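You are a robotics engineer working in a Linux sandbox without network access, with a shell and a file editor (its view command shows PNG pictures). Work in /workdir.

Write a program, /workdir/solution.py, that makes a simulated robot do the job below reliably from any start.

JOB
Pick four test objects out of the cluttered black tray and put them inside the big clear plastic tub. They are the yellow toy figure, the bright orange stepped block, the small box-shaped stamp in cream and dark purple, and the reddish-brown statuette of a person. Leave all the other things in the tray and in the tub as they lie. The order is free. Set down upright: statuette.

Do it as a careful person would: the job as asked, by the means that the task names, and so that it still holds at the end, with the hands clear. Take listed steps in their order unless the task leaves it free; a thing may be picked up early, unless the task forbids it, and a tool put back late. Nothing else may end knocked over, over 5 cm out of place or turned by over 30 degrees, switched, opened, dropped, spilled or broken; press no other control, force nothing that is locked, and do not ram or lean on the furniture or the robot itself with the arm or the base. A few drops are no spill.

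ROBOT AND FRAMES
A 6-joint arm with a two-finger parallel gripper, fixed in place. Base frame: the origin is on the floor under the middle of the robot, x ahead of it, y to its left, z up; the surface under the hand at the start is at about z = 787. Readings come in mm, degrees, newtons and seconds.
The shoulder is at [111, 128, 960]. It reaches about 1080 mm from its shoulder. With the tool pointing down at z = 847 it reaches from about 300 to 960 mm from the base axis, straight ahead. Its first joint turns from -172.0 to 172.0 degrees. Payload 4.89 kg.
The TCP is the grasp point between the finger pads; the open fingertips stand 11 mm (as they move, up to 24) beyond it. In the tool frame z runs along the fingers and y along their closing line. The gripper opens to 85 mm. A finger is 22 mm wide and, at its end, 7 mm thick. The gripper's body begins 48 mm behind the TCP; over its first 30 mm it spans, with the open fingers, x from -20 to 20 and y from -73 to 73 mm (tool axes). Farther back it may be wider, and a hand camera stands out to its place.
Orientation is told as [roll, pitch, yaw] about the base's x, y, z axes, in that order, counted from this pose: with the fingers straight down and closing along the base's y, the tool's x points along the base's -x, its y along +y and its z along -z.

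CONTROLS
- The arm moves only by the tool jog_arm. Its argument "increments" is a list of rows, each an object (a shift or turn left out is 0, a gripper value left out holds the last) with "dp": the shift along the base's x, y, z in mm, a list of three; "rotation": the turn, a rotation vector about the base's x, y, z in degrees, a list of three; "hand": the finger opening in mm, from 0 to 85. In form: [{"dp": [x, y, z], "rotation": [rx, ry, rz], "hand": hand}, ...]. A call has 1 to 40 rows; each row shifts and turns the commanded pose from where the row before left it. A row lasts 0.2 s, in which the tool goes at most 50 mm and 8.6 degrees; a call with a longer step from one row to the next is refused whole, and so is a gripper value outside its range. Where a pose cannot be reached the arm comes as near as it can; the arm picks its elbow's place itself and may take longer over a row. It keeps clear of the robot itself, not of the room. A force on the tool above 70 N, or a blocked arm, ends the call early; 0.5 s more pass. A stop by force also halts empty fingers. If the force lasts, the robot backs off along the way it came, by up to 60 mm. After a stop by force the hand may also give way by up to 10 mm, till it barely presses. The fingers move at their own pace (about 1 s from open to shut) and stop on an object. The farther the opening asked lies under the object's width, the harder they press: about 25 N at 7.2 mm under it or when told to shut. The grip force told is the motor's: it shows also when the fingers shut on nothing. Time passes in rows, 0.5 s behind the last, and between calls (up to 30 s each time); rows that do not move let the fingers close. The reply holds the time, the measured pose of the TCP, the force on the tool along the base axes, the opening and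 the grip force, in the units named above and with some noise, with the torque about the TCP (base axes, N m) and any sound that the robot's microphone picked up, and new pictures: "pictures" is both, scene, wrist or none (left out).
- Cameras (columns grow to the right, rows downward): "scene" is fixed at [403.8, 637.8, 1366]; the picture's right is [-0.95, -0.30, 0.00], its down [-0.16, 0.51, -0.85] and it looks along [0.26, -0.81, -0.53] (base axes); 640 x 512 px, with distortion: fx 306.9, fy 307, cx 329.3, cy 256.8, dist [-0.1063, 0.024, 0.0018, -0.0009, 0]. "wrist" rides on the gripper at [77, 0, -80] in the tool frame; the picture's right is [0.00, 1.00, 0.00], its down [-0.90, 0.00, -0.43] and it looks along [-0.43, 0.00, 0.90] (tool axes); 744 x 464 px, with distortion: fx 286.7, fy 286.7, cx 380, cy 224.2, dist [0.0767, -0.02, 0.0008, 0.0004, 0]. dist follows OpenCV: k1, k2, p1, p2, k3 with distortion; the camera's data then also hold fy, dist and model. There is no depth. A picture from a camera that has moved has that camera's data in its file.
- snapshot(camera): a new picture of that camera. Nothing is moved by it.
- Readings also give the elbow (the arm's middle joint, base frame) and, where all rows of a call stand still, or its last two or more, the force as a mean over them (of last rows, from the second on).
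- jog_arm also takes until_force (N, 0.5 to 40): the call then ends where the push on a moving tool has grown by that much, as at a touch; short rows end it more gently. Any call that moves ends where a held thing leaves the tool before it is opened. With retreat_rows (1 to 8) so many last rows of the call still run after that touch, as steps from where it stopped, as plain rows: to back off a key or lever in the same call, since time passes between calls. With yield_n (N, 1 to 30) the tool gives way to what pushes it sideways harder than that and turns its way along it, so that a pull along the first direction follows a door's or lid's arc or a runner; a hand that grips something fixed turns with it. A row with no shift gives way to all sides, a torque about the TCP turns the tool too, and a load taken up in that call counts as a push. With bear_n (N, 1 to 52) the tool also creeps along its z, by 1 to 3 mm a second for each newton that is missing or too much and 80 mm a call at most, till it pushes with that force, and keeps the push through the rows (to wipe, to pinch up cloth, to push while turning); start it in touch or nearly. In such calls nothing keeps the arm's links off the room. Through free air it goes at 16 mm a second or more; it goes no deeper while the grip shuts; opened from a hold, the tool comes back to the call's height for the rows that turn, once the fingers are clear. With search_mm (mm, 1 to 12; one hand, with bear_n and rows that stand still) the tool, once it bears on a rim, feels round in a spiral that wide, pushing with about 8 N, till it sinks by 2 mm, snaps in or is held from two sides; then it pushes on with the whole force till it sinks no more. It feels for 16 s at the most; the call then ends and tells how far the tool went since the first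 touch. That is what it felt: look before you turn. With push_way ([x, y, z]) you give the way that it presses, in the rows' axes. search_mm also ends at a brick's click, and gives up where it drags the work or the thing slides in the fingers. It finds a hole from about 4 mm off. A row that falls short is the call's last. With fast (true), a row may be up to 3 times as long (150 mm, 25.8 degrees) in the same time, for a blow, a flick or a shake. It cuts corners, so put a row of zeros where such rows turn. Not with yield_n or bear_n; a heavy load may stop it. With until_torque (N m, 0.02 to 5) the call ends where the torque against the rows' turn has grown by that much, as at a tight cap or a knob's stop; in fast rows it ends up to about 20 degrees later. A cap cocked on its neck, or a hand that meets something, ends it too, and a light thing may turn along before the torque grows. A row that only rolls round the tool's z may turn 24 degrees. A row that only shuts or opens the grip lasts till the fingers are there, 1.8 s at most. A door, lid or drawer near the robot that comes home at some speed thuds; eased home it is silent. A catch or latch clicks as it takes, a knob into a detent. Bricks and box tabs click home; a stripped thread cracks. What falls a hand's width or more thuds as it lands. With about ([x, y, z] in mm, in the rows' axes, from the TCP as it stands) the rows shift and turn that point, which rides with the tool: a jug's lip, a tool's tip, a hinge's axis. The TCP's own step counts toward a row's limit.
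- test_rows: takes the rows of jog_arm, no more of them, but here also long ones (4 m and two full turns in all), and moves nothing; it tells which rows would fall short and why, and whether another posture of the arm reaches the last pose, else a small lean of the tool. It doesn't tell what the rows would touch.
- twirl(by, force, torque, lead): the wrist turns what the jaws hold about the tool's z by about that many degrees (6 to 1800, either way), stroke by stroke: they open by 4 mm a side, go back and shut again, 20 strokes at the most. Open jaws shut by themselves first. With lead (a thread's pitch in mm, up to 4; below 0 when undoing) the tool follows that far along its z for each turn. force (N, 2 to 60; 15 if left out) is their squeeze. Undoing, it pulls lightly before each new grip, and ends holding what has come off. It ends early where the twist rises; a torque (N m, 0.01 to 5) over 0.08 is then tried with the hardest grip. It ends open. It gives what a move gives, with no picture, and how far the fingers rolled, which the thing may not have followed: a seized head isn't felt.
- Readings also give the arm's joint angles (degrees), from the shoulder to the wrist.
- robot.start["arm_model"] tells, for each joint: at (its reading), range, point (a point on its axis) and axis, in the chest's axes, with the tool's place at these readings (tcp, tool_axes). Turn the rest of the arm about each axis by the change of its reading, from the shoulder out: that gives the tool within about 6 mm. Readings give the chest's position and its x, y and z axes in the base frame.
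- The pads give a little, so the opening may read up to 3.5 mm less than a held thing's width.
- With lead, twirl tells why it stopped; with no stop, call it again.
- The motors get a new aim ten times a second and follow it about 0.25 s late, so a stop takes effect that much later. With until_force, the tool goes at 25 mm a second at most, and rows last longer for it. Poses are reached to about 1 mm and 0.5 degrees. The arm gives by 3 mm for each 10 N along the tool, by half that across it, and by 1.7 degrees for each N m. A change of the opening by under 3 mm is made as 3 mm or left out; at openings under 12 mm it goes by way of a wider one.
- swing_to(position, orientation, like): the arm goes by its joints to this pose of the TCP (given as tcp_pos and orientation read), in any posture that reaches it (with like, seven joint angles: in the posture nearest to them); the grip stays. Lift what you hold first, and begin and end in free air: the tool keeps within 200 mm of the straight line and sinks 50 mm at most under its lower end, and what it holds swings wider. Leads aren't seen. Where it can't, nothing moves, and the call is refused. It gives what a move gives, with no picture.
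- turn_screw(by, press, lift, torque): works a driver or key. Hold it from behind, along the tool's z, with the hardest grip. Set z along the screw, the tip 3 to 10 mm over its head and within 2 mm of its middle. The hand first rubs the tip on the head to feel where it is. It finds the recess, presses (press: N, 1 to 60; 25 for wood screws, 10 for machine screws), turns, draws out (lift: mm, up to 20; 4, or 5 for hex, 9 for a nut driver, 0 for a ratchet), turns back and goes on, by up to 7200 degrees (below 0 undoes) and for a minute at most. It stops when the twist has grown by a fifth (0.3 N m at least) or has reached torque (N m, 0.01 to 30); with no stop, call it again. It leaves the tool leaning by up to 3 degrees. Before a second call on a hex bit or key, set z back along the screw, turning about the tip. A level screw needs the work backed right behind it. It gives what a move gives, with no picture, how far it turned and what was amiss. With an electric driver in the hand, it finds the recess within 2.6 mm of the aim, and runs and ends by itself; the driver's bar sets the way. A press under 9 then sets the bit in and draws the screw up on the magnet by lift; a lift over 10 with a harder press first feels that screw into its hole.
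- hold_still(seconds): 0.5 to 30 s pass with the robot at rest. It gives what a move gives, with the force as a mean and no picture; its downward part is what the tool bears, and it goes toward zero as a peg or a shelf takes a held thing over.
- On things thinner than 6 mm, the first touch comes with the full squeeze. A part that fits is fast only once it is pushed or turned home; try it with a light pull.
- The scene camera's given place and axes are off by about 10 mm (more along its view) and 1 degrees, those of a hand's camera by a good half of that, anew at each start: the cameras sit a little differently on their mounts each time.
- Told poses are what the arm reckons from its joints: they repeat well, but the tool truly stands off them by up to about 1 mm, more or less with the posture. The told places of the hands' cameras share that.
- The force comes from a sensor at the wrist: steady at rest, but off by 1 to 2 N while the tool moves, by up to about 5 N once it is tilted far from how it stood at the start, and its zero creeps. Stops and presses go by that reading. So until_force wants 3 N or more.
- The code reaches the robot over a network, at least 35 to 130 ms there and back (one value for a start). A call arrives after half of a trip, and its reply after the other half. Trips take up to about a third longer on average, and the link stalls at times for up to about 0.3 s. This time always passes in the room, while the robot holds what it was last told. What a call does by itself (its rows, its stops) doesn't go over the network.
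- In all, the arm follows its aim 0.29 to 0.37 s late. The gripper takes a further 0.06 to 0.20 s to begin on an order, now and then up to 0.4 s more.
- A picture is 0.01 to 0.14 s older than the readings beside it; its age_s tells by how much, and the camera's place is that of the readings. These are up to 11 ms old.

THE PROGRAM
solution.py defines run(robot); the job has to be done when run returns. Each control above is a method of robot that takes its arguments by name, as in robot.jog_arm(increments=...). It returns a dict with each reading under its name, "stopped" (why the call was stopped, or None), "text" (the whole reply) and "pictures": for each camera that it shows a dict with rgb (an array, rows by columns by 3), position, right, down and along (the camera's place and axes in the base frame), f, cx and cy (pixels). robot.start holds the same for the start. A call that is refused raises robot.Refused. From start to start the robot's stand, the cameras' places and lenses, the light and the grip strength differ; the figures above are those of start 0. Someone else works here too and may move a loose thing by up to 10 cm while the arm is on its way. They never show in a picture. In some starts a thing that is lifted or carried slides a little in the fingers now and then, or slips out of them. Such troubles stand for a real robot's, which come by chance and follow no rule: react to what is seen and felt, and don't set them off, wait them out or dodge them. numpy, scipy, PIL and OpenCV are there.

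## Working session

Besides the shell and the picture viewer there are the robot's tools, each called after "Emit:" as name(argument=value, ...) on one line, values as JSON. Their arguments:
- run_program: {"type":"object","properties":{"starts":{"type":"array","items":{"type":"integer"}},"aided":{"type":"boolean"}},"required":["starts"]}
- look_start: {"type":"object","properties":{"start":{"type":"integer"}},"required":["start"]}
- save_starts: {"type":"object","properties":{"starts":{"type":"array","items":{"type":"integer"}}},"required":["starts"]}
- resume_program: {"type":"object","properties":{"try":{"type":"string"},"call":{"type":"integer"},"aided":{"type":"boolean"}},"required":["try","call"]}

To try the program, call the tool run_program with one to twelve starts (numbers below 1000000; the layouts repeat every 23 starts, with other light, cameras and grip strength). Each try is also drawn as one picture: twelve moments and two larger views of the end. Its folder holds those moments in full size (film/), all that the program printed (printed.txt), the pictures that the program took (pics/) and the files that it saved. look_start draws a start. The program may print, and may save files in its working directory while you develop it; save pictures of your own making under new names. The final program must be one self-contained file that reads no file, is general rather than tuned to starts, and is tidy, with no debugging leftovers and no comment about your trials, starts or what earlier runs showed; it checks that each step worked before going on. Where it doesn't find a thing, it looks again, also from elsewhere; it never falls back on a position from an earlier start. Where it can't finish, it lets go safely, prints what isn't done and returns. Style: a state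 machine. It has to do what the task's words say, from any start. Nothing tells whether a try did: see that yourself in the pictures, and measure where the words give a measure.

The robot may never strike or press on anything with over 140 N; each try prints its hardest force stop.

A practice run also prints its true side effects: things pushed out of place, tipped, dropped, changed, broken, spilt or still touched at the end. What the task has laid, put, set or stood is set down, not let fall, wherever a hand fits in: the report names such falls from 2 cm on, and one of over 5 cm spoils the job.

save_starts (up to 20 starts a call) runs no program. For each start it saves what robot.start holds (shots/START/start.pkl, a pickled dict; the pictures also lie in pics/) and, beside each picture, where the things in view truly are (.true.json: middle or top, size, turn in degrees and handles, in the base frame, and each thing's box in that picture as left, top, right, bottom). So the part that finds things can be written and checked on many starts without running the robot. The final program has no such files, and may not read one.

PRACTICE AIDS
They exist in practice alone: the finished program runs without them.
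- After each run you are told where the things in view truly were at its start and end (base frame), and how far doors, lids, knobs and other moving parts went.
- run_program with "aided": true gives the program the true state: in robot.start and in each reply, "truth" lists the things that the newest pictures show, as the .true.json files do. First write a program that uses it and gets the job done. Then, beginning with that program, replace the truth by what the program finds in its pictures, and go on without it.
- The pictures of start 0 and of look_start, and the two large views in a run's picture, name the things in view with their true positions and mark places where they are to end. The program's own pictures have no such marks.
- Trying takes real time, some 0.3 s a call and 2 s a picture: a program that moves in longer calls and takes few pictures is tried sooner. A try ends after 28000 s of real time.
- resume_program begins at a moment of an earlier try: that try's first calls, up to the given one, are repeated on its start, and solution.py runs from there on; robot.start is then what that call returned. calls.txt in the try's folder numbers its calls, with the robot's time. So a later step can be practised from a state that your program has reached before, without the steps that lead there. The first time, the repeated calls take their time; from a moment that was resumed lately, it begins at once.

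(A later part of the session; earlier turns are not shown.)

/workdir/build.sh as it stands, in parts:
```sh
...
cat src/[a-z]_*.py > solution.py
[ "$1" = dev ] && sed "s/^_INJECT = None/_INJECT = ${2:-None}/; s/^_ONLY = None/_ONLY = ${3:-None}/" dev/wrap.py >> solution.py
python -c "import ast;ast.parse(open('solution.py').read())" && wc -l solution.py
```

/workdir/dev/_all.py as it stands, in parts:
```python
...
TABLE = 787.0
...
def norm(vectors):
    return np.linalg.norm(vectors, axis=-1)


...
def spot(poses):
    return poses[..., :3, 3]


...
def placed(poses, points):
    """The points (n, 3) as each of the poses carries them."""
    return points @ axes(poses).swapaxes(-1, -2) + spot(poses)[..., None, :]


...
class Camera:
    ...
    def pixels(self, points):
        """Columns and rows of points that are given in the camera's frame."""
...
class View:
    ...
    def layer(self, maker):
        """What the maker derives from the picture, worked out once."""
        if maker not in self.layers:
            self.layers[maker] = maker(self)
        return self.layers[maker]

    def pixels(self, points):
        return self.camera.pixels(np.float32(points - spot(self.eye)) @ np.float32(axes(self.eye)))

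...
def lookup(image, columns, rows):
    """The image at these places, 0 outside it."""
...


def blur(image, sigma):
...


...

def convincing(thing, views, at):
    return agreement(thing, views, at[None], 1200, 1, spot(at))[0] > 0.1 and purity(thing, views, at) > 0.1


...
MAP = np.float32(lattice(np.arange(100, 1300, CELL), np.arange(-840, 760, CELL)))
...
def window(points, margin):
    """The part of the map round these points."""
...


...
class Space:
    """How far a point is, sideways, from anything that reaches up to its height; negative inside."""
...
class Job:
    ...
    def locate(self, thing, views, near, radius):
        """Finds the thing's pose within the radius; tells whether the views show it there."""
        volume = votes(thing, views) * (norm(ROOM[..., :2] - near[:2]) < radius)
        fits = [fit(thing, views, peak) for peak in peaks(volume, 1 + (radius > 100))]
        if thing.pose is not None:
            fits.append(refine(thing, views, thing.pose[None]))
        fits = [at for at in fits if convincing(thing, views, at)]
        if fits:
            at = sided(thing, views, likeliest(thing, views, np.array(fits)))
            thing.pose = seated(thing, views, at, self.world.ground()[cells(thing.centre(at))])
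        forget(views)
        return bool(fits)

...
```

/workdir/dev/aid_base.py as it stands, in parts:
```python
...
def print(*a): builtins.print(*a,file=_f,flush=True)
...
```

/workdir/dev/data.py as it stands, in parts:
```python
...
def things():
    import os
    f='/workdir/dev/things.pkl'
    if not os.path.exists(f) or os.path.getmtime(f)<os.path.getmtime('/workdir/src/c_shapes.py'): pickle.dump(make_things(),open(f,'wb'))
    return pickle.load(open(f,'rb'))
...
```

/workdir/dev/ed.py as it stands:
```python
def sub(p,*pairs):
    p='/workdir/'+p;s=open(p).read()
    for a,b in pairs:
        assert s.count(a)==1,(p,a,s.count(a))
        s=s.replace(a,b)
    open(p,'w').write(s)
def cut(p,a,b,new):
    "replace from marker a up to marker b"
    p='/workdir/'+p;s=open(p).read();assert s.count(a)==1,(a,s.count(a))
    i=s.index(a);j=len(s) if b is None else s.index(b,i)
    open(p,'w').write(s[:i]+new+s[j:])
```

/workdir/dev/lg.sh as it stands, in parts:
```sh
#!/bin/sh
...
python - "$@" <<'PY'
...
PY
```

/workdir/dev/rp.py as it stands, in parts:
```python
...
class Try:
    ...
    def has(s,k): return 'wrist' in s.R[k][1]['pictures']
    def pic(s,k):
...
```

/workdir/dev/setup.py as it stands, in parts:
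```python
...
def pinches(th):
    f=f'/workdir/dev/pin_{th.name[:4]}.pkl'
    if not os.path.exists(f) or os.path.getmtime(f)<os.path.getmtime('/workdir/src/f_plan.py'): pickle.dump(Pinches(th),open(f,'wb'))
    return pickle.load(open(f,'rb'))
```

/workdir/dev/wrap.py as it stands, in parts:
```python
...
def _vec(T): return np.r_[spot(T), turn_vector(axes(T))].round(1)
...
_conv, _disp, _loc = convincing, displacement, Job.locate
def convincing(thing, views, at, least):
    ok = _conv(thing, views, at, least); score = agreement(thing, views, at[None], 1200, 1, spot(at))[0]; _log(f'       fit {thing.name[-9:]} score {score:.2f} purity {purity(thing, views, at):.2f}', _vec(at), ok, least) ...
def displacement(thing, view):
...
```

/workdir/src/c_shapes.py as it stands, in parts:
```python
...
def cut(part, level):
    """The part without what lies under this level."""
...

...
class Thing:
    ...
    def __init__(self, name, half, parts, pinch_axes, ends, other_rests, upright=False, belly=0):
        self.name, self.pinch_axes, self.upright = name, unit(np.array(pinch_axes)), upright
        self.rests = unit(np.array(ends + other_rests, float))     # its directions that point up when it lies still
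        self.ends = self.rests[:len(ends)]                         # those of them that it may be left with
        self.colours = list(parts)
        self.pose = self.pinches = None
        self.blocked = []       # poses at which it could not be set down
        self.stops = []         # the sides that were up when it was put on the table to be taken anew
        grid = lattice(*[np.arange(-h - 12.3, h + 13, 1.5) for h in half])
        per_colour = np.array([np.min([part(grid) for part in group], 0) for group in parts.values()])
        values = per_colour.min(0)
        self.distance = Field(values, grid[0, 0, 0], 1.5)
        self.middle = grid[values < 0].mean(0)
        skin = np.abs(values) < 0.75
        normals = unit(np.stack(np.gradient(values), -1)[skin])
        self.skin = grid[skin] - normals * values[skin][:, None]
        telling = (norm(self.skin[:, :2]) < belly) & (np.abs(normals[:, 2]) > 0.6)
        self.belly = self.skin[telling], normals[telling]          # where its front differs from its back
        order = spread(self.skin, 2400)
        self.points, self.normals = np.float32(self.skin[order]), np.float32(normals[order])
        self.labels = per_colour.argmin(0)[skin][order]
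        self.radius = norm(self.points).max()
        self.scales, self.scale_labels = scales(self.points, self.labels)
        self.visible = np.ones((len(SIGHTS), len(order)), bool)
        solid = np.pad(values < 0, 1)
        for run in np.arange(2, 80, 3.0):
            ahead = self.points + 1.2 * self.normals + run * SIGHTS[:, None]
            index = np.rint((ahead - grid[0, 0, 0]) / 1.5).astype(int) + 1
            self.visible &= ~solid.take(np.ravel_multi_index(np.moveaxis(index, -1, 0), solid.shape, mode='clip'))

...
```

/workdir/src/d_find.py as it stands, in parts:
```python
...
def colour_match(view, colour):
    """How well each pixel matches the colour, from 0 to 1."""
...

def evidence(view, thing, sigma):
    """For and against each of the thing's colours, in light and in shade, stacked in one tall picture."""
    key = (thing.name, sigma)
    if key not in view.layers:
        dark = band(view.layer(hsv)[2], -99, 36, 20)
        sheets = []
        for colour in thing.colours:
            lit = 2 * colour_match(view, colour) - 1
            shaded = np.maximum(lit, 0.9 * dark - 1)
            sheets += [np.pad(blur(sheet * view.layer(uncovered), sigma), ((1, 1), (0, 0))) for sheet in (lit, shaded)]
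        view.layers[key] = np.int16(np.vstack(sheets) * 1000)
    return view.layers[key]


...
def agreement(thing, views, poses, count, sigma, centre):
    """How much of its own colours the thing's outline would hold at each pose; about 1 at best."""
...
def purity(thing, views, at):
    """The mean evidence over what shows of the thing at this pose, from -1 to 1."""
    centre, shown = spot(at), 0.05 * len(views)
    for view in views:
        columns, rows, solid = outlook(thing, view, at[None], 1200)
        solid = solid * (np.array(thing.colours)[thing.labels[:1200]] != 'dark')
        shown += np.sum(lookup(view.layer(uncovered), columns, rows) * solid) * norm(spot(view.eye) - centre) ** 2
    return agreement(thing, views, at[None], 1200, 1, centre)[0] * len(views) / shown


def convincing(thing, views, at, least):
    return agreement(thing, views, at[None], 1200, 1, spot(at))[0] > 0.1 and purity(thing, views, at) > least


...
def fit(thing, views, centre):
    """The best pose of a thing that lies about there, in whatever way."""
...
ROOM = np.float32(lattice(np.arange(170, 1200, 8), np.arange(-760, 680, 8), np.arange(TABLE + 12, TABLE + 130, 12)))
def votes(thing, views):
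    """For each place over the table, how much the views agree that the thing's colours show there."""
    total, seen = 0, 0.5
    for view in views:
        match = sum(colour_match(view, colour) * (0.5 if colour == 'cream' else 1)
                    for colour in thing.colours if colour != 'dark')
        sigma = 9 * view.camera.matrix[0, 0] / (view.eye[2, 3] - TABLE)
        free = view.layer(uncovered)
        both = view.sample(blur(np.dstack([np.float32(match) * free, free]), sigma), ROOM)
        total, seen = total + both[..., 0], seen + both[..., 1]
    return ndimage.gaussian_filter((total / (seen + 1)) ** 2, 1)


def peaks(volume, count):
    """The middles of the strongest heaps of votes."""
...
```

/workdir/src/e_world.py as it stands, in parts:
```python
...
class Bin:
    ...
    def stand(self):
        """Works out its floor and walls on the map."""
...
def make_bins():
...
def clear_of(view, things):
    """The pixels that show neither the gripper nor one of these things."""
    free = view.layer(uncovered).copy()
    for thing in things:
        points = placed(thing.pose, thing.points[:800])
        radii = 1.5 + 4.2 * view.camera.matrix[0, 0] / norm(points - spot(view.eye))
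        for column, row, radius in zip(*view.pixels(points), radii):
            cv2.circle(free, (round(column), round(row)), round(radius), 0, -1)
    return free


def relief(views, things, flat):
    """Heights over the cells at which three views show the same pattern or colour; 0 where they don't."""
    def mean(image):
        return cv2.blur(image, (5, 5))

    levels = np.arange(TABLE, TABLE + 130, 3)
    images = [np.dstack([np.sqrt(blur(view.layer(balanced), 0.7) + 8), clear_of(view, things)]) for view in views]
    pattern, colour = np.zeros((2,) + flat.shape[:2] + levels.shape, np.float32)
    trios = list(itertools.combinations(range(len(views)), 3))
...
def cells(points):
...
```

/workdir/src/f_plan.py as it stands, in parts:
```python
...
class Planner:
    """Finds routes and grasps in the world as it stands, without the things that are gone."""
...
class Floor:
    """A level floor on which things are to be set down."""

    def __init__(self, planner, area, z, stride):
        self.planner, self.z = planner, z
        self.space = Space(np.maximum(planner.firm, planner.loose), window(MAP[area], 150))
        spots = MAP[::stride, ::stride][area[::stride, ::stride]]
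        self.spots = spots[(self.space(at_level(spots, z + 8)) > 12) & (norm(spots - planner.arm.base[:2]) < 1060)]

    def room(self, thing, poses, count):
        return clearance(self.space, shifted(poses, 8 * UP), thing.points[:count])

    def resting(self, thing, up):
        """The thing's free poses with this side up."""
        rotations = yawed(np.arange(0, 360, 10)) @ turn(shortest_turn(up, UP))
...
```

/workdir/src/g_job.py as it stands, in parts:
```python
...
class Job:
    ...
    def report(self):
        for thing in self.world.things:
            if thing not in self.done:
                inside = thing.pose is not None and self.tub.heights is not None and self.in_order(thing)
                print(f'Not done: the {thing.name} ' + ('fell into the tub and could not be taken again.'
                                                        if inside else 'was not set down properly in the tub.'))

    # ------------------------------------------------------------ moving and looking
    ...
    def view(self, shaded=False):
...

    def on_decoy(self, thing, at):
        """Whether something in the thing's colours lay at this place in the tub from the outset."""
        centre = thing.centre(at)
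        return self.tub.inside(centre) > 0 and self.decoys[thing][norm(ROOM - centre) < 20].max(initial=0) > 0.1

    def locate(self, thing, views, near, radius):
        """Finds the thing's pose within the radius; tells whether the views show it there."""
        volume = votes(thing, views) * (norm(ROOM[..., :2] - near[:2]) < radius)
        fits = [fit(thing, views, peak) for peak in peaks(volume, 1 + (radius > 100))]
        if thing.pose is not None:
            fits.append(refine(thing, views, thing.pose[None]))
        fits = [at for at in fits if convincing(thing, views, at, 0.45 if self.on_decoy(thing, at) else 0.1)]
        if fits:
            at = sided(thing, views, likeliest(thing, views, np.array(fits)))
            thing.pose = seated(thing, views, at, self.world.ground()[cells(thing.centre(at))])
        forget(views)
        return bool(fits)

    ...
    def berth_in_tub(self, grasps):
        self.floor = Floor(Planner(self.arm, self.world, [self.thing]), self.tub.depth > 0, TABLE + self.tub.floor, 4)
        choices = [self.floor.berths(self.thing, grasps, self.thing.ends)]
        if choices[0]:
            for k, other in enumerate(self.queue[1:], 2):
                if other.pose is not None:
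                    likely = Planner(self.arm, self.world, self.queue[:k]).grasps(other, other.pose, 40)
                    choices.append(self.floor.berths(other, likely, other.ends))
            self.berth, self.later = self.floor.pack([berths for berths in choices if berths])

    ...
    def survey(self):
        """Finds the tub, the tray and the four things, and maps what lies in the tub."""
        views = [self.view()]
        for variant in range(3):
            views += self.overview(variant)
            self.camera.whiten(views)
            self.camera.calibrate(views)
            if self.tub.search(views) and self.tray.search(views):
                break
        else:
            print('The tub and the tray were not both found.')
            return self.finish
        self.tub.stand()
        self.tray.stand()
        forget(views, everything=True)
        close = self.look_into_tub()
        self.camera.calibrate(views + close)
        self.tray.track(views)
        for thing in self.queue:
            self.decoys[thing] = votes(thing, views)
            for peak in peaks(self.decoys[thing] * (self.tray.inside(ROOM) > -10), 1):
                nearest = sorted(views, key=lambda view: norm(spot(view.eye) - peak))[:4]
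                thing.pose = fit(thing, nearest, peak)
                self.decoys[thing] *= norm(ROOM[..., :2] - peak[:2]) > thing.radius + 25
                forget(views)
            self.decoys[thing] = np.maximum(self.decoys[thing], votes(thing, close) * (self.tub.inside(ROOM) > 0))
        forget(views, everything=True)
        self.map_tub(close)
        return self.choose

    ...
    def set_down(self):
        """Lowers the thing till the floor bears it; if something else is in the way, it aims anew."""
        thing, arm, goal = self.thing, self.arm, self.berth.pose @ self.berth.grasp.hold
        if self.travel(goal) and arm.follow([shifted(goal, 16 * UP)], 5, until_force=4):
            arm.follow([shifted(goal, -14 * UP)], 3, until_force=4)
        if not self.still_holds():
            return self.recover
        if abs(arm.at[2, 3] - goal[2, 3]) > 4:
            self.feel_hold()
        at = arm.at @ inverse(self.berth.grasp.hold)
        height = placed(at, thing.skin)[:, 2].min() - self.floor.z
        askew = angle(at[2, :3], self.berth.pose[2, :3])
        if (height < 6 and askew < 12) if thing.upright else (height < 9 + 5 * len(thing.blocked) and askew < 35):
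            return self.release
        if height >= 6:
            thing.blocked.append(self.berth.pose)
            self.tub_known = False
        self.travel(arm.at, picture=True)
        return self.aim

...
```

Emit:
run_program(starts=[41,42], aided=true)

```text
start 41: the program ran to its end; ended at 1850 s after 427 calls; force stops 0; side effects: yellow figure was dropped, not set down; picture: runs/017_start41/film.png
truly, at the start (base frame, mm): toy figure middle [718.0, 136.0, 824.0], turned -93.0 degrees; printed step block middle [697.0, 55.0, 840.0], turned -94.0 degrees; self-inking stamp middle [691.0, 4.0, 821.0], turned 89.0 degrees; printed statuette middle [883.0, 294.0, 846.0], turned -90.0 degrees; stamp grip middle [706.0, 4.0, 820.0], slid to -0.0 (shut 0.0, open 11.0); round tape measure middle [768.0, 91.0, 815.0], turned -90.0 degrees; dish brush middle [831.0, 202.0, 841.0], turned -71.0 degrees; magnet pack middle [803.0, 204.0, 809.0], turned -70.0 degrees
truly, at the end (base frame, mm): toy figure middle [696.0, -233.0, 818.0], turned 107.0 degrees; printed step block middle [642.0, -289.0, 828.0], turned -167.0 degrees; self-inking stamp middle [675.0, -427.0, 808.0], turned 31.0 degrees; printed statuette middle [843.0, -430.0, 834.0], turned 32.0 degrees; round tape measure middle [768.0, 91.0, 815.0], turned -90.0 degrees; pipe connector middle [817.0, -20.0, 828.0], turned -90.0 degrees; wall hook pack middle [826.0, 52.0, 821.0], turned -116.0 degrees; picking tray middle [850.0, 141.0, 831.0], turned -90.0 degrees; dish brush middle [831.0, 202.0, 841.0], turned -71.0 degrees; magnet pack middle [803.0, 204.0, 809.0], turned -70.0 degrees
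truly, parts that move: stamp grip slides from 0 (shut) to 11 (open) mm: -0 at the start, -0 to -0 on the way, -0 at the end
Not done: the orange stepped block fell into the tub and could not be taken again.
Not done: the yellow toy figure fell into the tub and could not be taken again.
Not done: the cream and purple stamp fell into the tub and could not be taken again.
surv insp reco insp set_ veri drag insp insp insp insp insp insp drag put_ insp drag put_ insp set_ set_ set_ set_ set_ set_ set_ set_ set_ set_ set_ veri insp insp insp insp insp insp insp insp insp insp insp insp put_ insp put_ give insp set_ veri drag put_ insp put_ give insp set_ veri drag insp set_ veri insp drag put_ insp drag put_ insp put_ give revi fini

start 42: the program ran to its end; ended at 1348 s after 342 calls; force stops 0; side effects: none; picture: runs/017_start42/film.png
truly, at the start (base frame, mm): toy figure middle [718.0, 135.0, 824.0], turned -93.0 degrees; printed step block middle [697.0, 55.0, 840.0], turned -94.0 degrees; self-inking stamp middle [691.0, 4.0, 821.0], turned 89.0 degrees; printed statuette middle [883.0, 294.0, 846.0], turned -90.0 degrees; stamp grip middle [706.0, 3.0, 820.0], slid to -0.0 (shut 0.0, open 11.0); round tape measure middle [768.0, 91.0, 815.0], turned -90.0 degrees; dish brush middle [831.0, 202.0, 841.0], turned -71.0 degrees; magnet pack middle [803.0, 204.0, 809.0], turned -70.0 degrees
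truly, at the end (base frame, mm): toy figure middle [818.0, -440.0, 811.0], turned -124.0 degrees; printed step block middle [904.0, -422.0, 828.0], turned -138.0 degrees; self-inking stamp middle [645.0, -192.0, 808.0], turned 89.0 degrees; printed statuette middle [682.0, -401.0, 834.0], turned -72.0 degrees; round tape measure middle [768.0, 91.0, 815.0], turned -90.0 degrees; stamp grip middle [660.0, -192.0, 808.0], slid to -0.0 (shut 0.0, open 11.0); pipe connector middle [817.0, -20.0, 828.0], turned -90.0 degrees; wall hook pack middle [820.0, 49.0, 821.0], turned -119.0 degrees; picking tray middle [850.0, 141.0, 831.0], turned -90.0 degrees; dish brush middle [831.0, 202.0, 841.0], turned -71.0 degrees; magnet pack middle [803.0, 204.0, 809.0], turned -70.0 degrees
truly, parts that move: stamp grip slides from 0 (shut) to 11 (open) mm: -0 at the start, -0 to -0 on the way, -0 at the end
Not done: the cream and purple stamp fell into the tub and could not be taken again.
surv insp set_ veri drag insp set_ veri insp reco insp insp reco insp insp set_ insp set_ insp set_ insp set_ set_ insp set_ veri drag put_ insp set_ veri insp set_ veri drag put_ insp put_ give insp set_ veri drag insp set_ veri revi fini
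```

```bash
cd /workdir/dev; ./lg.sh 017_start41 30 175 | grep -v "^ *\[" | cut -c1-200
```

```text
aim block 35 [726 50 970 0 0 -4] gap 13.6
 grasp 26 [726 50 970 0 0 -4] hold [58 -11 42 -1 -128 -1] w 13 o 33 berth 10 [656 -287 870 49 14 -73] room [7] [5]
 held [723 59 898 -3 -51 -2] true ([724 59 900] -94 51)
aim block 37 [656 -288 1042 49 14 -73] gap 13.6
 grasp 26 [656 -288 1042 49 14 -73] hold [58 -11 42 -1 -128 -1] w 13 o 33 berth 10 [656 -287 870 49 14 -73] room [7] [5]
 held [648 -229 999 0 0 -72] true ([649 -231 1000] -163 0)
set_down block 37 [656 -288 1042 49 14 -73] gap 13.6
 stop 40 force [655 -287 874] [1 1 -0] gap 13.6
verify block 44 [665 -321 903 49 14 -73] gap 23.7
 located True ped block [648 -232 827 0 0 -73] true ([650 -232 828] -164 0)
FORCED DRAG (array([[-1  0  0  646],
drag block 50 [630 -266 970 0 0 -160] gap 85.3
 stop 53 force [646 -237 889] [0 0 0] gap 0.0
inspect block 55 [640 -298 917 0 0 0] gap 0.0
 located True ped block [821 -180 819 -146 1 -74] true ([644 -289 828] -164 0)
inspect block 60 [638 -302 966 0 0 50] gap 85.3
 located True ped block [835 -183 827 -16 -144 27] true ([644 -289 828] -164 0)
plan block 64 [801 -209 979 0 0 -160] gap 85.3
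 grasp -128 [795 -172 852 67 -7 -218] hold [49 -2 0 0 127 127] w 75 o 85 berth -130 [708 -387 809 0 0 39] room [11] [11]
 displacement inf purity -0.91 ([644 -289 828] -163 0)
inspect block 72 [789 -223 877 67 -7 -219] gap 84.8
 located True ped block [844 -177 826 -10 -141 -9] true ([644 -289 828] -163 0)
plan block 77 [881 -231 984 0 0 100] gap 85.3
 grasp -101 [826 -187 873 3 -7 -190] hold [42 -9 -26 -68 0 166] w 13 o 23 berth -104 [505 -196 859 -3 -2 -50] room [41] [19]
inspect block 84 [819 -189 918 3 -8 -190] gap 22.8
 located True ped block [849 -192 825 158 -6 30] true ([644 -289 828] -163 0)
plan block 89 [838 -246 981 0 0 50] gap 84.8
 grasp -134 [851 -222 828 57 -15 -79] hold [3 28 8 58 58 -75] w 16 o 36 berth -140 [691 -454 835 -13 -7 -62] room [11] [9]
 stop 93 force [839 -266 860] [2 3 2] gap 37.9
 displacement 22 purity 0.39 ([642 -289 828] -166 0)
inspect block 94 [839 -267 860 57 -15 -79] gap 37.7
 located True ped block [837 -184 824 -15 -151 29] true ([642 -289 828] -166 0)
plan block 100 [835 -216 982 0 0 -160] gap 85.3
 grasp -128 [891 -201 836 56 -23 -40] hold [-47 -13 -28 -89 -11 11] w 17 o 37 berth -132 [687 -400 820 -15 0 -89] room [10] [11]
inspect block 103 [874 -245 874 56 -23 -40] gap 34.9
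 located True ped block [828 -183 822 -12 -158 22] true ([642 -289 828] -166 0)
plan block 109 [830 -213 986 0 0 -140] gap 85.3
drag block 109 [830 -213 986 0 0 -140] gap 85.3
put_off block 109 [830 -213 986 0 0 -140] gap 85.3
inspect block 109 [830 -213 986 0 0 -140] gap 85.3
 located True ped block [830 -184 823 -16 -153 30] true ([642 -289 828] -166 0)
plan block 113 [818 -248 978 0 0 50] gap 85.3
drag block 120 [803 -183 1005 1 5 -10] gap 85.3
put_off block 120 [803 -183 1005 1 5 -10] gap 85.3
inspect igure 120 [803 -183 1005 1 5 -10] gap 85.3
 located True oy figure [716 135 824 0 0 -2] true ([719 136 824] -93 0)
 located True ple stamp [691 1 821 0 0 -2] true ([691 3 821] 87 92)
plan igure 124 [694 107 973 0 0 -160] gap 85.3
 grasp 6 [688 137 821 0 0 -3] hold [-28 0 -3 0 180 0] w 75 o 85 berth -23 [683 -184 808 0 0 -93] room [-1] [-3]
aim igure 130 [689 136 942 0 0 -3] gap 76.0
 grasp 6 [689 136 942 0 0 -3] hold [-27 0 -2 0 -179 0] w 75 o 85 berth -27 [683 -183 809 0 0 -93] room [-3] [-3]
 held [716 134 943 0 0 -2] true ([719 135 944] -92 0)
aim igure 131 [682 -183 972 0 0 -93] gap 76.0
 grasp 6 [682 -183 972 0 0 -93] hold [-30 0 -3 0 -178 -0] w 75 o 85 berth -26 [682 -181 808 2 -1 -93] room [-1] [-3]
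 held [681 -212 976 -2 -1 -92] true ([681 -213 974] 178 0)
set_down igure 131 [682 -183 972 0 0 -93] gap 76.0
 stop 133 force [682 -179 830] [0 1 1] gap 76.0
aim igure 137 [682 -181 1060 2 -1 -93] gap 76.0
 grasp 6 [682 -181 1060 2 -1 -93] hold [-30 1 -3 0 -179 3] w 75 o 85 berth -22 [682 -182 808 1 2 -93] room [-1] [-3]
 held [678 -210 1061 3 0 -92] true ([681 -211 1060] 178 3)
set_down igure 137 [682 -181 1060 2 -1 -93] gap 76.0
 stop 139 force [682 -182 832] [0 1 0] gap 76.0
aim igure 143 [683 -182 1047 1 2 -93] gap 76.0
 grasp 6 [683 -182 1047 1 2 -93] hold [-30 2 -2 2 -179 5] w 75 o 85 berth -23 [682 -183 808 1 4 -92] room [-1] [-3]
 held [677 -212 1049 1 -1 -94] true ([681 -213 1048] 178 2)
set_down igure 143 [683 -182 1047 1 2 -93] gap 76.0
 stop 145 force [682 -182 833] [0 0 0] gap 76.0
aim igure 149 [683 -183 1033 1 4 -92] gap 76.0
 grasp 6 [683 -183 1033 1 4 -92] hold [-31 3 -2 -5 178 -5] w 75 o 85 berth -23 [685 -184 809 -1 3 -92] room [1] [-3]
 held [677 -213 1034 1 1 -95] true ([682 -213 1034] 178 4)
set_down igure 149 [683 -183 1033 1 4 -92] gap 76.0
 stop 151 force [684 -184 835] [0 0 1] gap 76.0
aim igure 155 [684 -184 1049 -1 3 -92] gap 76.0
 grasp 6 [684 -184 1049 -1 3 -92] hold [-31 2 -2 -6 178 -1] w 75 o 85 berth -22 [685 -184 809 -1 1 -92] room [-1] [-3]
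 held [678 -215 1051 -2 2 -95] true ([683 -215 1050] 178 3)
set_down igure 155 [684 -184 1049 -1 3 -92] gap 76.0
 stop 157 force [685 -183 834] [0 1 1] gap 76.0
aim igure 161 [685 -184 1044 -1 1 -92] gap 76.0
 grasp 6 [685 -184 1044 -1 1 -92] hold [-32 3 -2 -7 177 -3] w 75 o 85 berth -22 [687 -185 809 -2 2 -93] room [-1] [-3]
 held [677 -216 1045 1 0 -97] true ([684 -214 1044] 178 1)
set_down igure 161 [685 -184 1044 -1 1 -92] gap 76.0
 stop 163 force [687 -184 836] [0 0 0] gap 73.6
aim igure 167 [688 -185 1047 -1 3 -93] gap 73.6
 grasp 6 [688 -185 1047 -1 3 -93] hold [-27 4 1 -8 175 -5] w 75 o 85 berth -23 [688 -188 813 -4 4 -91] room [-1] [-3]
 held [679 -211 1044 3 1 -98] true ([687 -210 1044] 177 3)
set_down igure 167 [688 -185 1047 -1 3 -93] gap 73.6
 stop 169 force [687 -187 838] [0 2 1] gap 72.8
aim igure 173 [688 -188 1036 -4 4 -91] gap 72.8
 grasp 6 [688 -188 1036 -4 4 -91] hold [-24 5 3 -7 175 -4] w 75 o 85 berth -23 [688 -189 815 -4 3 -90] room [-1] [-3]
 held [680 -211 1032 0 0 -96] true ([687 -210 1033] 178 3)
set_down igure 173 [688 -188 1036 -4 4 -91] gap 72.8
 stop 175 force [688 -188 838] [0 1 1] gap 72.8
```

```bash
cd /workdir/dev && ./lg.sh 017_start41 44 64 fits | grep -v "^ *\[" | cut -c1-200; cat > t.py <<'EOF'
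from rp import *
T=Try('017_start41')
for k in range(131,139): print(k,T.R[k][1]['tcp_pos'],T.has(k),T.R[k][1]['stopped'])
ks=[k for k in range(56,61) if T.has(k)][:4]+[k for k in range(130,142) if T.has(k)][:4];print(ks)
im=[T.pic(k)['rgb'][60:404,140:620] for k in ks]
cv2.imwrite('t.png',np.vstack([np.hstack(im[:4]),np.hstack(im[4:])])[...,::-1])
EOF
python t.py
```

```text
verify block 44 [665 -321 903 49 14 -73] gap 23.7
 fit ped block score 0.29 purity 0.37 [649 -231 830 -1 -1 -73] True 0.1
 fit ped block score 0.29 purity 0.37 [649 -231 830 -1 -1 -73] True 0.1
 located True ped block [648 -232 827 0 0 -73] true ([650 -232 828] -164 0)
FORCED DRAG (array([[-1  0  0  646],
drag block 50 [630 -266 970 0 0 -160] gap 85.3
 stop 53 force [646 -237 889] [0 0 0] gap 0.0
inspect block 55 [640 -298 917 0 0 0] gap 0.0
 fit ped block score 0.66 purity 0.74 [821 -180 819 -146 1 -74] True 0.45
 fit ped block score 0.66 purity 0.74 [821 -180 819 -146 1 -74] True 0.45
 fit ped block score -0.02 purity -0.03 [642 -260 822 0 0 -68] False 0.1
 located True ped block [821 -180 819 -146 1 -74] true ([644 -289 828] -164 0)
inspect block 60 [638 -302 966 0 0 50] gap 85.3
 fit ped block score 0.57 purity 0.82 [644 -288 831 -4 0 -74] True 0.1
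 fit ped block score 0.55 purity 0.53 [835 -183 827 -16 -144 27] True 0.45
 fit ped block score 0.49 purity 0.46 [828 -183 828 -146 10 -57] True 0.45
 located True ped block [835 -183 827 -16 -144 27] true ([644 -289 828] -164 0)
plan block 64 [801 -209 979 0 0 -160] gap 85.3
 grasp -128 [795 -172 852 67 -7 -218] hold [49 -2 0 0 127 127] w 75 o 85 berth -130 [708 -387 809 0 0 39] room [11] [11]
131 [682.2, -182.8, 972.1] True None
132 [682.2, -180.5, 955.9] False None
133 [682.5, -179.6, 830.4] False stopped in row 27: the force on the tool changed by as much as was asked; the commanded pose now lies on the row's line, as far along as the tool got
134 [681.8, -180.3, 830.8] False None
135 [681.8, -180.3, 830.8] True None
136 [681.8, -180.6, 1061.1] False None
137 [681.8, -180.7, 1059.6] True None
138 [682.5, -181.9, 950.4] False None
[57, 58, 59, 60, 130, 131, 135, 137]
```

View /workdir/dev/t.png

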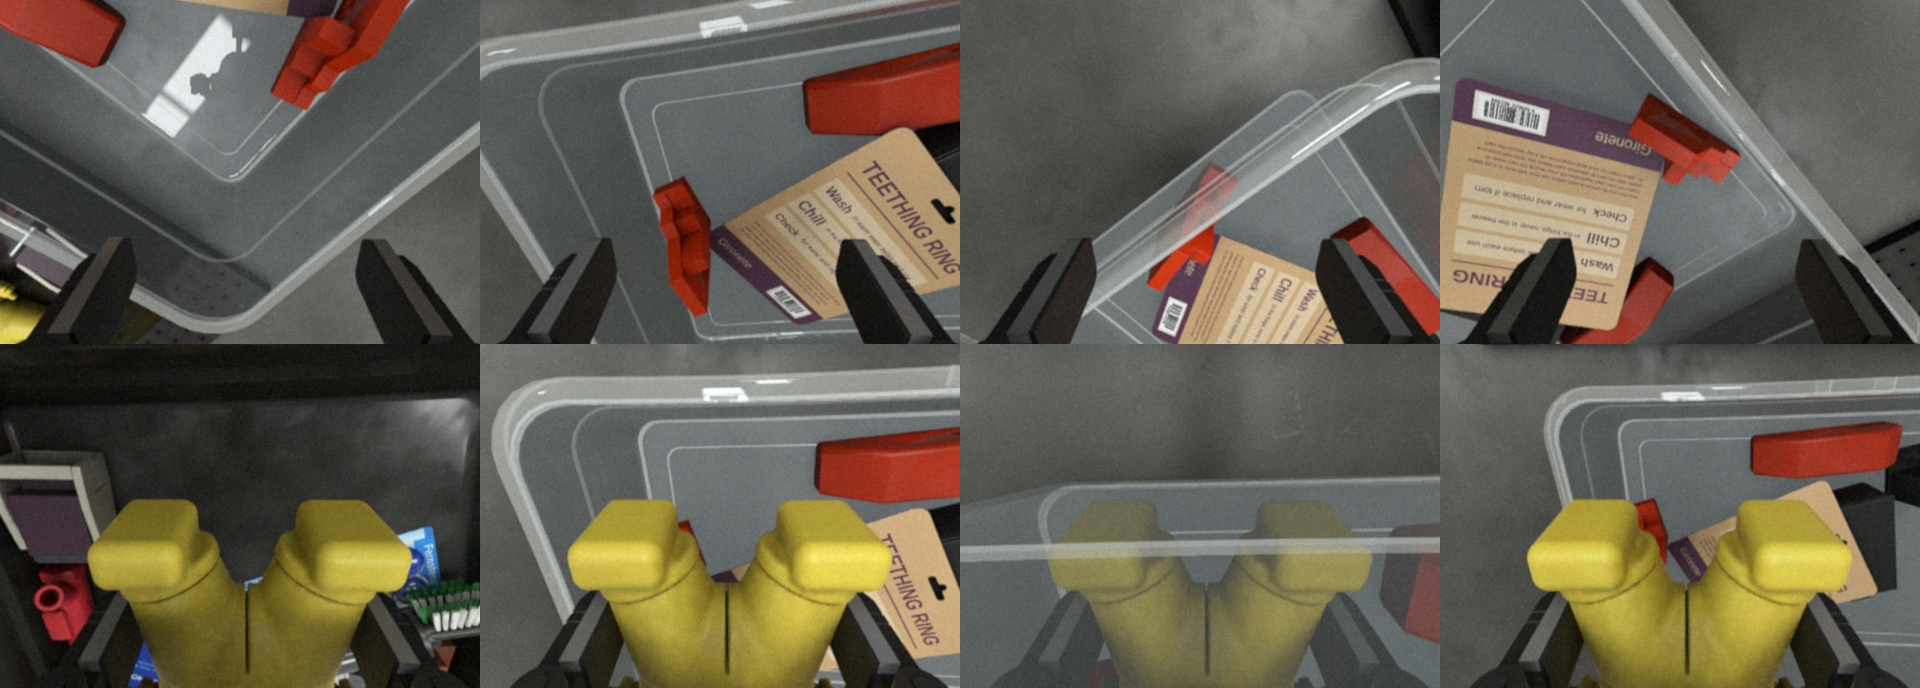

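```bash
cd /workdir/dev && python - <<'EOF'
from ed import *
sub('src/d_find.py',('''def convincing(thing, views, at, least):
    return agreement(thing, views, at[None], 1200, 1, spot(at))[0] > 0.1 and purity(thing, views, at) > least
''','''def convincing(thing, views, at):
    return agreement(thing, views, at[None], 1200, 1, spot(at))[0] > 0.1 and purity(thing, views, at) > 0.1
'''),
('''def evidence(view, thing, sigma):
''','''def without(view, points, radius):
    """The pixels that show neither the gripper nor balls round these points."""
    free = view.layer(uncovered).copy()
    radii = 1.5 + radius * view.camera.matrix[0, 0] / norm(points - spot(view.eye))
    for column, row, size in zip(*view.pixels(points), radii):
        cv2.circle(free, (round(column), round(row)), round(size), 0, -1)
    return free


def telling(view, thing):
    """The pixels whose colour tells something about the thing."""
    if thing.name not in view.layers:
        view.layers[thing.name] = without(view, thing.lookalikes, 11)
    return view.layers[thing.name]


def evidence(view, thing, sigma):
'''),
('blur(sheet * view.layer(uncovered), sigma)','blur(sheet * telling(view, thing), sigma)'),
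('lookup(view.layer(uncovered), columns, rows)','lookup(telling(view, thing), columns, rows)'),
('''        free = view.layer(uncovered)
        both''','''        free = telling(view, thing)
        both'''))
cut('src/e_world.py','''    free = view.layer(uncovered).copy()
    for thing in things:''','''def relief(''','''    return without(view, np.reshape([placed(thing.pose, thing.points[:800]) for thing in things], (-1, 3)), 4.2)


''')
sub('src/c_shapes.py',('''        self.blocked = []  ''','''        self.lookalikes = np.zeros((0, 3))      # points that fill other things of its colours
        self.blocked = []  '''),
('''        telling = (norm(self.skin[:, :2]) < belly) & (np.abs(normals[:, 2]) > 0.6)
        self.belly = self.skin[telling], normals[telling]  ''','''        trunk = (norm(self.skin[:, :2]) < belly) & (np.abs(normals[:, 2]) > 0.6)
        self.belly = self.skin[trunk], normals[trunk]      '''))
sub('src/g_job.py',('''convincing(thing, views, at, 0.45 if self.on_decoy(thing, at) else 0.1)]''','''convincing(thing, views, at)]'''),
('''    def on_decoy(self, thing, at):
        """Whether something in the thing's colours lay at this place in the tub from the outset."""
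        centre = thing.centre(at)
        return self.tub.inside(centre) > 0 and self.decoys[thing][norm(ROOM - centre) < 20].max(initial=0) > 0.1

''',''),
('''            self.decoys[thing] = np.maximum(self.decoys[thing], votes(thing, close) * (self.tub.inside(ROOM) > 0))
''',''))
sub('dev/wrap.py',('''def convincing(thing, views, at, least):
    ok = _conv(thing, views, at, least);''','''def convincing(thing, views, at):
    ok = _conv(thing, views, at);'''),("_vec(at), ok, least); return ok","_vec(at), ok); return ok"))
EOF
cat > t.py <<'EOF'
from rp import *
import sys
th=things();rows=[]
for name in ['017_start41','016_start35','016_start36','016_start38','016_start39','017_start42']:
    T=Try(name);V=[T.view(k) for k in range(7,14)]
    tub,_=make_bins();tub.pose=T.w['bins'][0];tub.stand()
    inside=tub.inside(ROOM)>0
    loose=T.w['loose'];under=ROOM[...,2]<loose[cells(ROOM)]
    out=[]
    for t in th:
        v=votes(t,V)*inside;out.append((round(float(v.max()),3),int((v>0.05).sum()),int(((v>0.05)&under).sum())))
    print(name,out)
    t=th[0];v=votes(t,V)*inside*under
    pts=ROOM[v>max(0.03,0.3*v.max())];print('   ',len(pts),pts.min(0) if len(pts) else '',pts.max(0) if len(pts) else '')
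    ims=[]
    for w in (V[0],V[1],V[3],V[6]):
        m=without(w,pts,11);im=w.rgb.copy();im[colour_match(w,'orange')>0.5]=(0,255,0)
        im[cv2.morphologyEx(m,cv2.MORPH_GRADIENT,np.ones((3,3)))>0]=(255,255,0);ims.append(cv2.resize(im,None,fx=0.6,fy=0.6))
    rows.append(np.hstack(ims))
cv2.imwrite('t.png',np.vstack(rows[:4])[...,::-1])
EOF
python t.py
```

```text
017_start41 [(0.222, 822, 803), (0.0, 0, 0), (0.026, 0, 0), (0.004, 0, 0)]
    661 [ 770. -200.  799.] [ 914. -160.  907.]
016_start35 [(0.295, 936, 896), (0.0, 0, 0), (0.027, 0, 0), (0.004, 0, 0)]
    586 [ 770. -256.  799.] [ 914. -208.  907.]
016_start36 [(0.308, 944, 909), (0.0, 0, 0), (0.013, 0, 0), (0.007, 0, 0)]
    582 [ 770. -200.  799.] [ 914. -152.  907.]
016_start38 [(0.313, 942, 929), (0.0, 0, 0), (0.029, 0, 0), (0.005, 0, 0)]
    607 [ 770. -200.  799.] [ 914. -152.  907.]
016_start39 [(0.213, 861, 836), (0.0, 0, 0), (0.03, 0, 0), (0.005, 0, 0)]
    691 [ 770. -200.  799.] [ 914. -160.  907.]
017_start42 [(0.282, 931, 904), (0.0, 0, 0), (0.027, 0, 0), (0.005, 0, 0)]
    605 [ 770. -200.  799.] [ 914. -160.  907.]
```

View /workdir/dev/t.png

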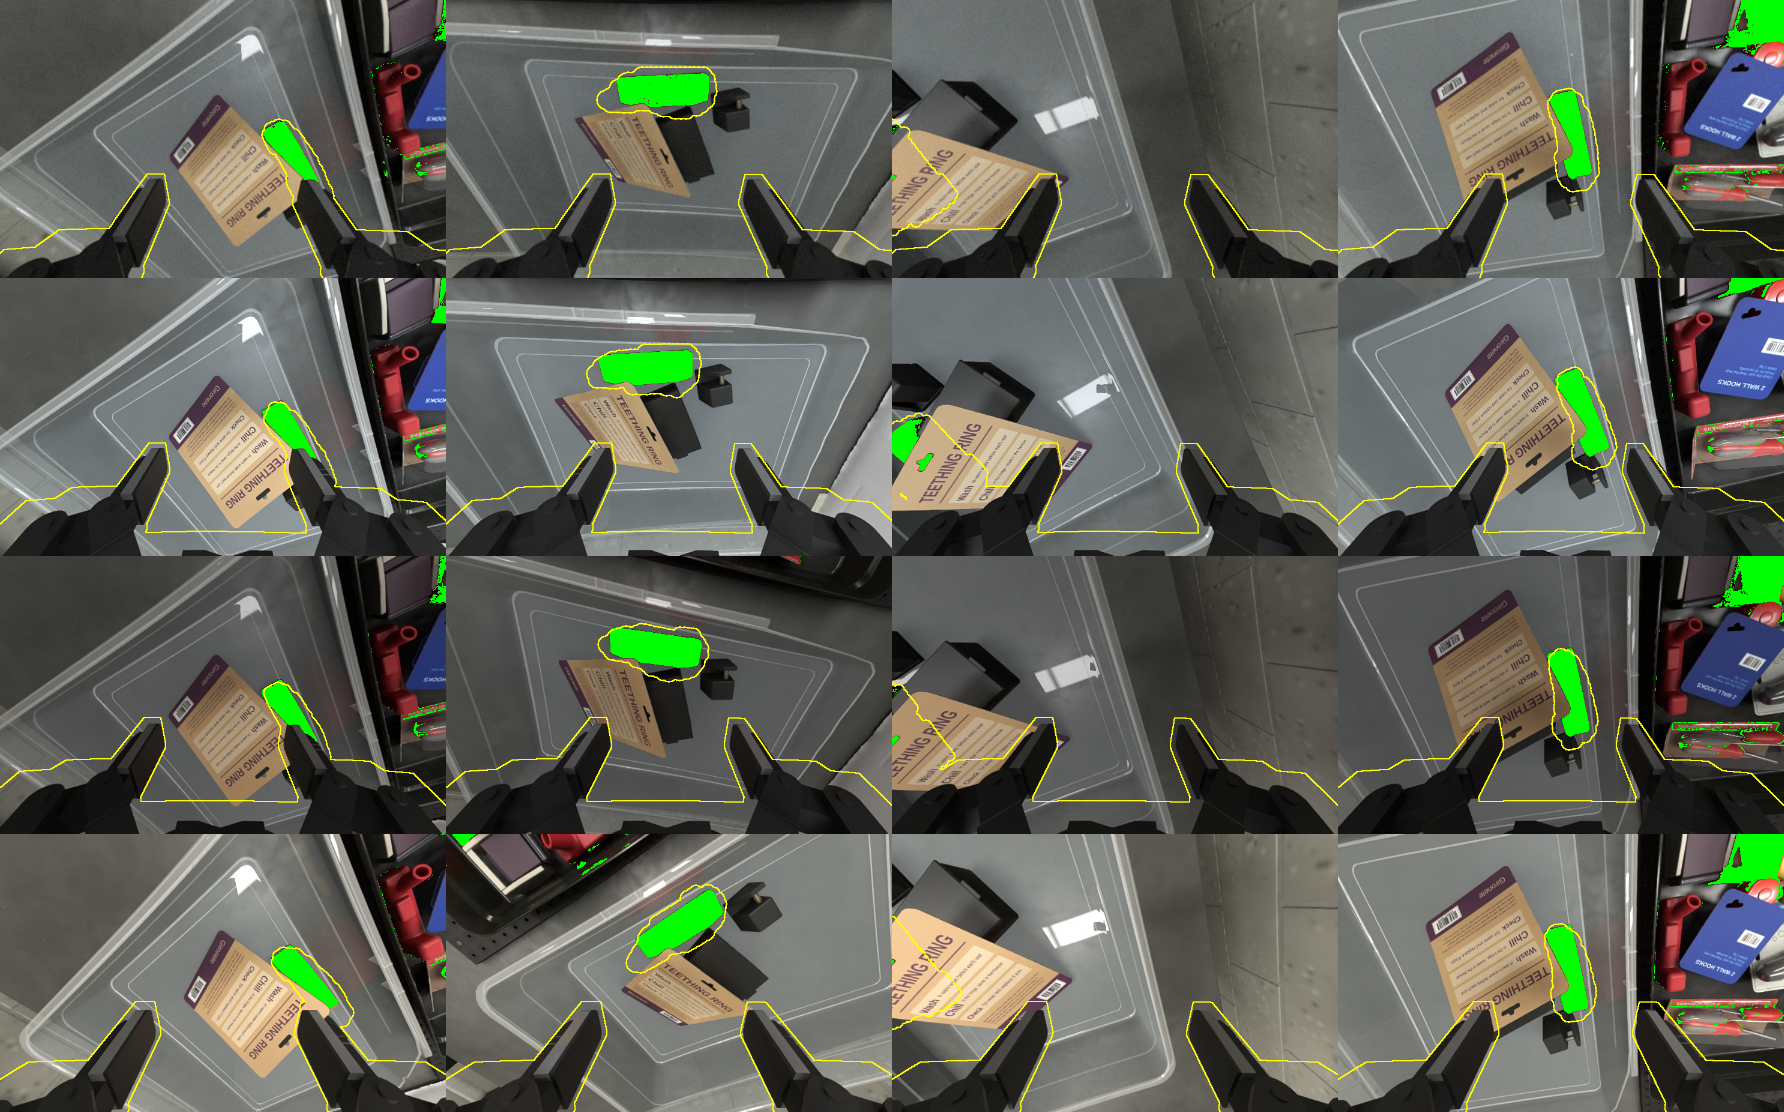

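```bash
cd /workdir/dev && python - <<'EOF'
from ed import *
sub('src/g_job.py',('''        for thing in self.queue:
            self.decoys[thing] = votes(thing, views)
''','''        for thing in self.queue:
            in_tub = votes(thing, close) * (self.tub.inside(ROOM) > 0) * (ROOM[..., 2] < TABLE + self.tub.top / 2)
            thing.lookalikes = ROOM[in_tub > max(0.06, 0.3 * in_tub.max())]
            self.decoys[thing] = votes(thing, views)
'''),
('''        self.floor = Floor(Planner(self.arm, self.world, [self.thing]), self.tub.depth > 0, TABLE + self.tub.floor, 4)
''','''        planner, outside = Planner(self.arm, self.world, [self.thing]), (TABLE + self.tub.top) * (self.tub.depth < -30)
        self.floor = Floor(planner, self.tub.depth > 0, TABLE + self.tub.floor, 4, outside)
'''),
('''        if (height < 6 and askew < 12) if thing.upright else (height < 9 + 5 * len(thing.blocked) and askew < 35):
            return self.release
        if height >= 6:
''','''        highest, steepest = (6, 12) if thing.upright else (min(9 + 5 * len(thing.blocked), 18), 35)
        if height < highest and askew < steepest:
            return self.release
        if max(height, arm.at[2, 3] - goal[2, 3]) >= 6:
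'''),
('''                print(f'Not done: the {thing.name} ' + ('fell into the tub and could not be taken again.'
                                                        if inside else 'was not set down properly in the tub.'))
''','''                print(f'Not done: the {thing.name} ' + ('lies in the tub, but could not be set down anew.'
                                                        if inside else 'does not lie properly in the tub.'))
'''))
sub('src/f_plan.py',('''    """A level floor on which things are to be set down."""

    def __init__(self, planner, area, z, stride):
        self.planner, self.z = planner, z
        self.space = Space(np.maximum(planner.firm, planner.loose), window(MAP[area], 150))
''','''    """A level floor on which things are to be set down; fence holds further heights to keep the hand above."""

    def __init__(self, planner, area, z, stride, fence=0):
        self.planner, self.z = planner, z
        self.space = Space(np.maximum(np.maximum(planner.firm, planner.loose), fence), window(MAP[area], 150))
'''))
EOF
cat tp4.py; cat > t.py <<'EOF'
from rp import *
th=things();t=th[0]
for name,ks in [('017_start41',(45,56,61,73)),('016_start35',(45,235,250,254))]:
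    T=Try(name);V=[T.view(k) for k in range(7,14)]
    tub,_=make_bins();tub.pose=T.w['bins'][0];tub.stand();t.lookalikes=np.zeros((0,3))
    v=votes(t,V)*(tub.inside(ROOM)>0)*(ROOM[...,2]<TABLE+tub.top/2);t.lookalikes=ROOM[v>max(0.06,0.3*v.max())];print(name,len(t.lookalikes))
    for k in ks:
        W=[T.view(j) for j in range(k,k+7) if T.has(j)][:4];vol=votes(t,W)*(norm(ROOM[...,:2]-(760,-220))<220)
        out=[]
        for p in peaks(vol,2):
            at=fit(t,W,p);out.append((spot(at).round(),round(agreement(t,W,at[None],1200,1,spot(at))[0],2),round(purity(t,W,at),2)))
        print('  ',k,out)
EOF
python t.py
```

```text
"offline statistics: plans for fallen things"
from tp2 import *
def cases(T,k,zone,n,seed=0):
    rng=np.random.default_rng(seed)
    calls=[int(re.search(r'call (\d+)',l).group(1)) for l in T.log if l.startswith('plan') and ['block','figure','stamp','statuette'][k] in l]
    J=job_at(T,calls[0]);W=J.world;th=J.thing=W.things[k];J.queue=W.things[k:]
    out=(W.tub.depth<-30)&(W.tray.depth<-30)&(MAP[...,0]<W.tub.pose[0,3]-200)&(abs(MAP[...,1]+150)<380)
    area={'tub':(W.tub.depth>10)&(MAP[...,0]<W.tub.pose[0,3]+30),'tray':(W.tray.depth>10)&(MAP[...,0]<W.tray.pose[0,3]-90),
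      'wall':out&((W.tub.depth>-110)|(W.tray.depth>-90)),'near':out&(norm(MAP-(60,0))<380)&(MAP[...,0]>270)}[zone]
    F=Floor(Planner(J.arm,W,[th]),area,{'tub':790,'tray':803}.get(zone,787),4)
    for i in range(n):
        r=rng.choice([[0,1,2,1,2,3],[0,1],[0,1,0,1,2,3,4,5],[1,2,3,4]][k]);P=F.resting(th,th.rests[r]);P=P[F.room(th,P,600)>0]
        if not len(P): continue
        th.pose=P[rng.integers(len(P))];th.stops=[]
        yield J,th,r
if __name__=='__main__':
  T=Try(sys.argv[1])
  for k in map(int,sys.argv[2]):
    for zone in sys.argv[3].split(','):
        res=[]
        for J,th,r in cases(T,k,zone,int(sys.argv[4])):
            out=f'r{r}'
            for step in range(4):
                G=Planner(J.arm,J.world,[th]).grasps(th,th.pose);J.choose_berth(G);b=J.berth
                if b is None:
                    out+=f' NONE{len(G)}';t0=time.time();d=Planner(J.arm,J.world,[th]).drag(th)
                    if d is None: out+=f' {spot(th.pose).round()}';break
                    out+=f' drag{norm(d[1]):.0f} l{lean(d[0]):.0f} {time.time()-t0:.0f}s';th.pose=shifted(th.pose,d[1]);continue
                out+=f' {b.grasp.merit:.0f}/{b.merit:.0f}'
                if J.floor.z==790: break
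                th.pose=b.pose;th.stops.append(b.pose[2,:3])
            else: out+=' LOOP'
            res.append(out)
        print(k,zone,' | '.join(res),flush=True)
017_start41 451
   45 [(array([ 649., -232.,  830.]), np.float64(0.29), np.float64(0.37)), (array([ 649., -232.,  830.]), np.float64(0.29), np.float64(0.37))]
   56 [(array([ 643., -290.,  831.]), np.float64(0.4), np.float64(0.45)), (array([ 644., -290.,  831.]), np.float64(0.4), np.float64(0.45))]
   61 [(array([ 644., -291.,  831.]), np.float64(0.58), np.float64(0.82)), (array([ 641., -292.,  828.]), np.float64(0.59), np.float64(0.83))]
   73 [(array([ 643., -289.,  831.]), np.float64(0.57), np.float64(0.77)), (array([ 640., -290.,  827.]), np.float64(0.57), np.float64(0.77))]
016_start35 412
   45 [(array([ 682., -155.,  844.]), np.float64(0.21), np.float64(0.28)), (array([ 682., -156.,  844.]), np.float64(0.21), np.float64(0.28))]
   235 [(array([ 682., -152.,  842.]), np.float64(0.23), np.float64(0.28)), (array([ 682., -152.,  842.]), np.float64(0.23), np.float64(0.27))]
   250 [(array([ 682., -154.,  843.]), np.float64(0.21), np.float64(0.26)), (array([ 682., -154.,  842.]), np.float64(0.21), np.float64(0.27))]
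   254 [(array([ 680., -151.,  838.]), np.float64(-0.02), np.float64(-0.03)), (array([ 673., -132.,  826.]), np.float64(-0.11), np.float64(-0.16))]
```

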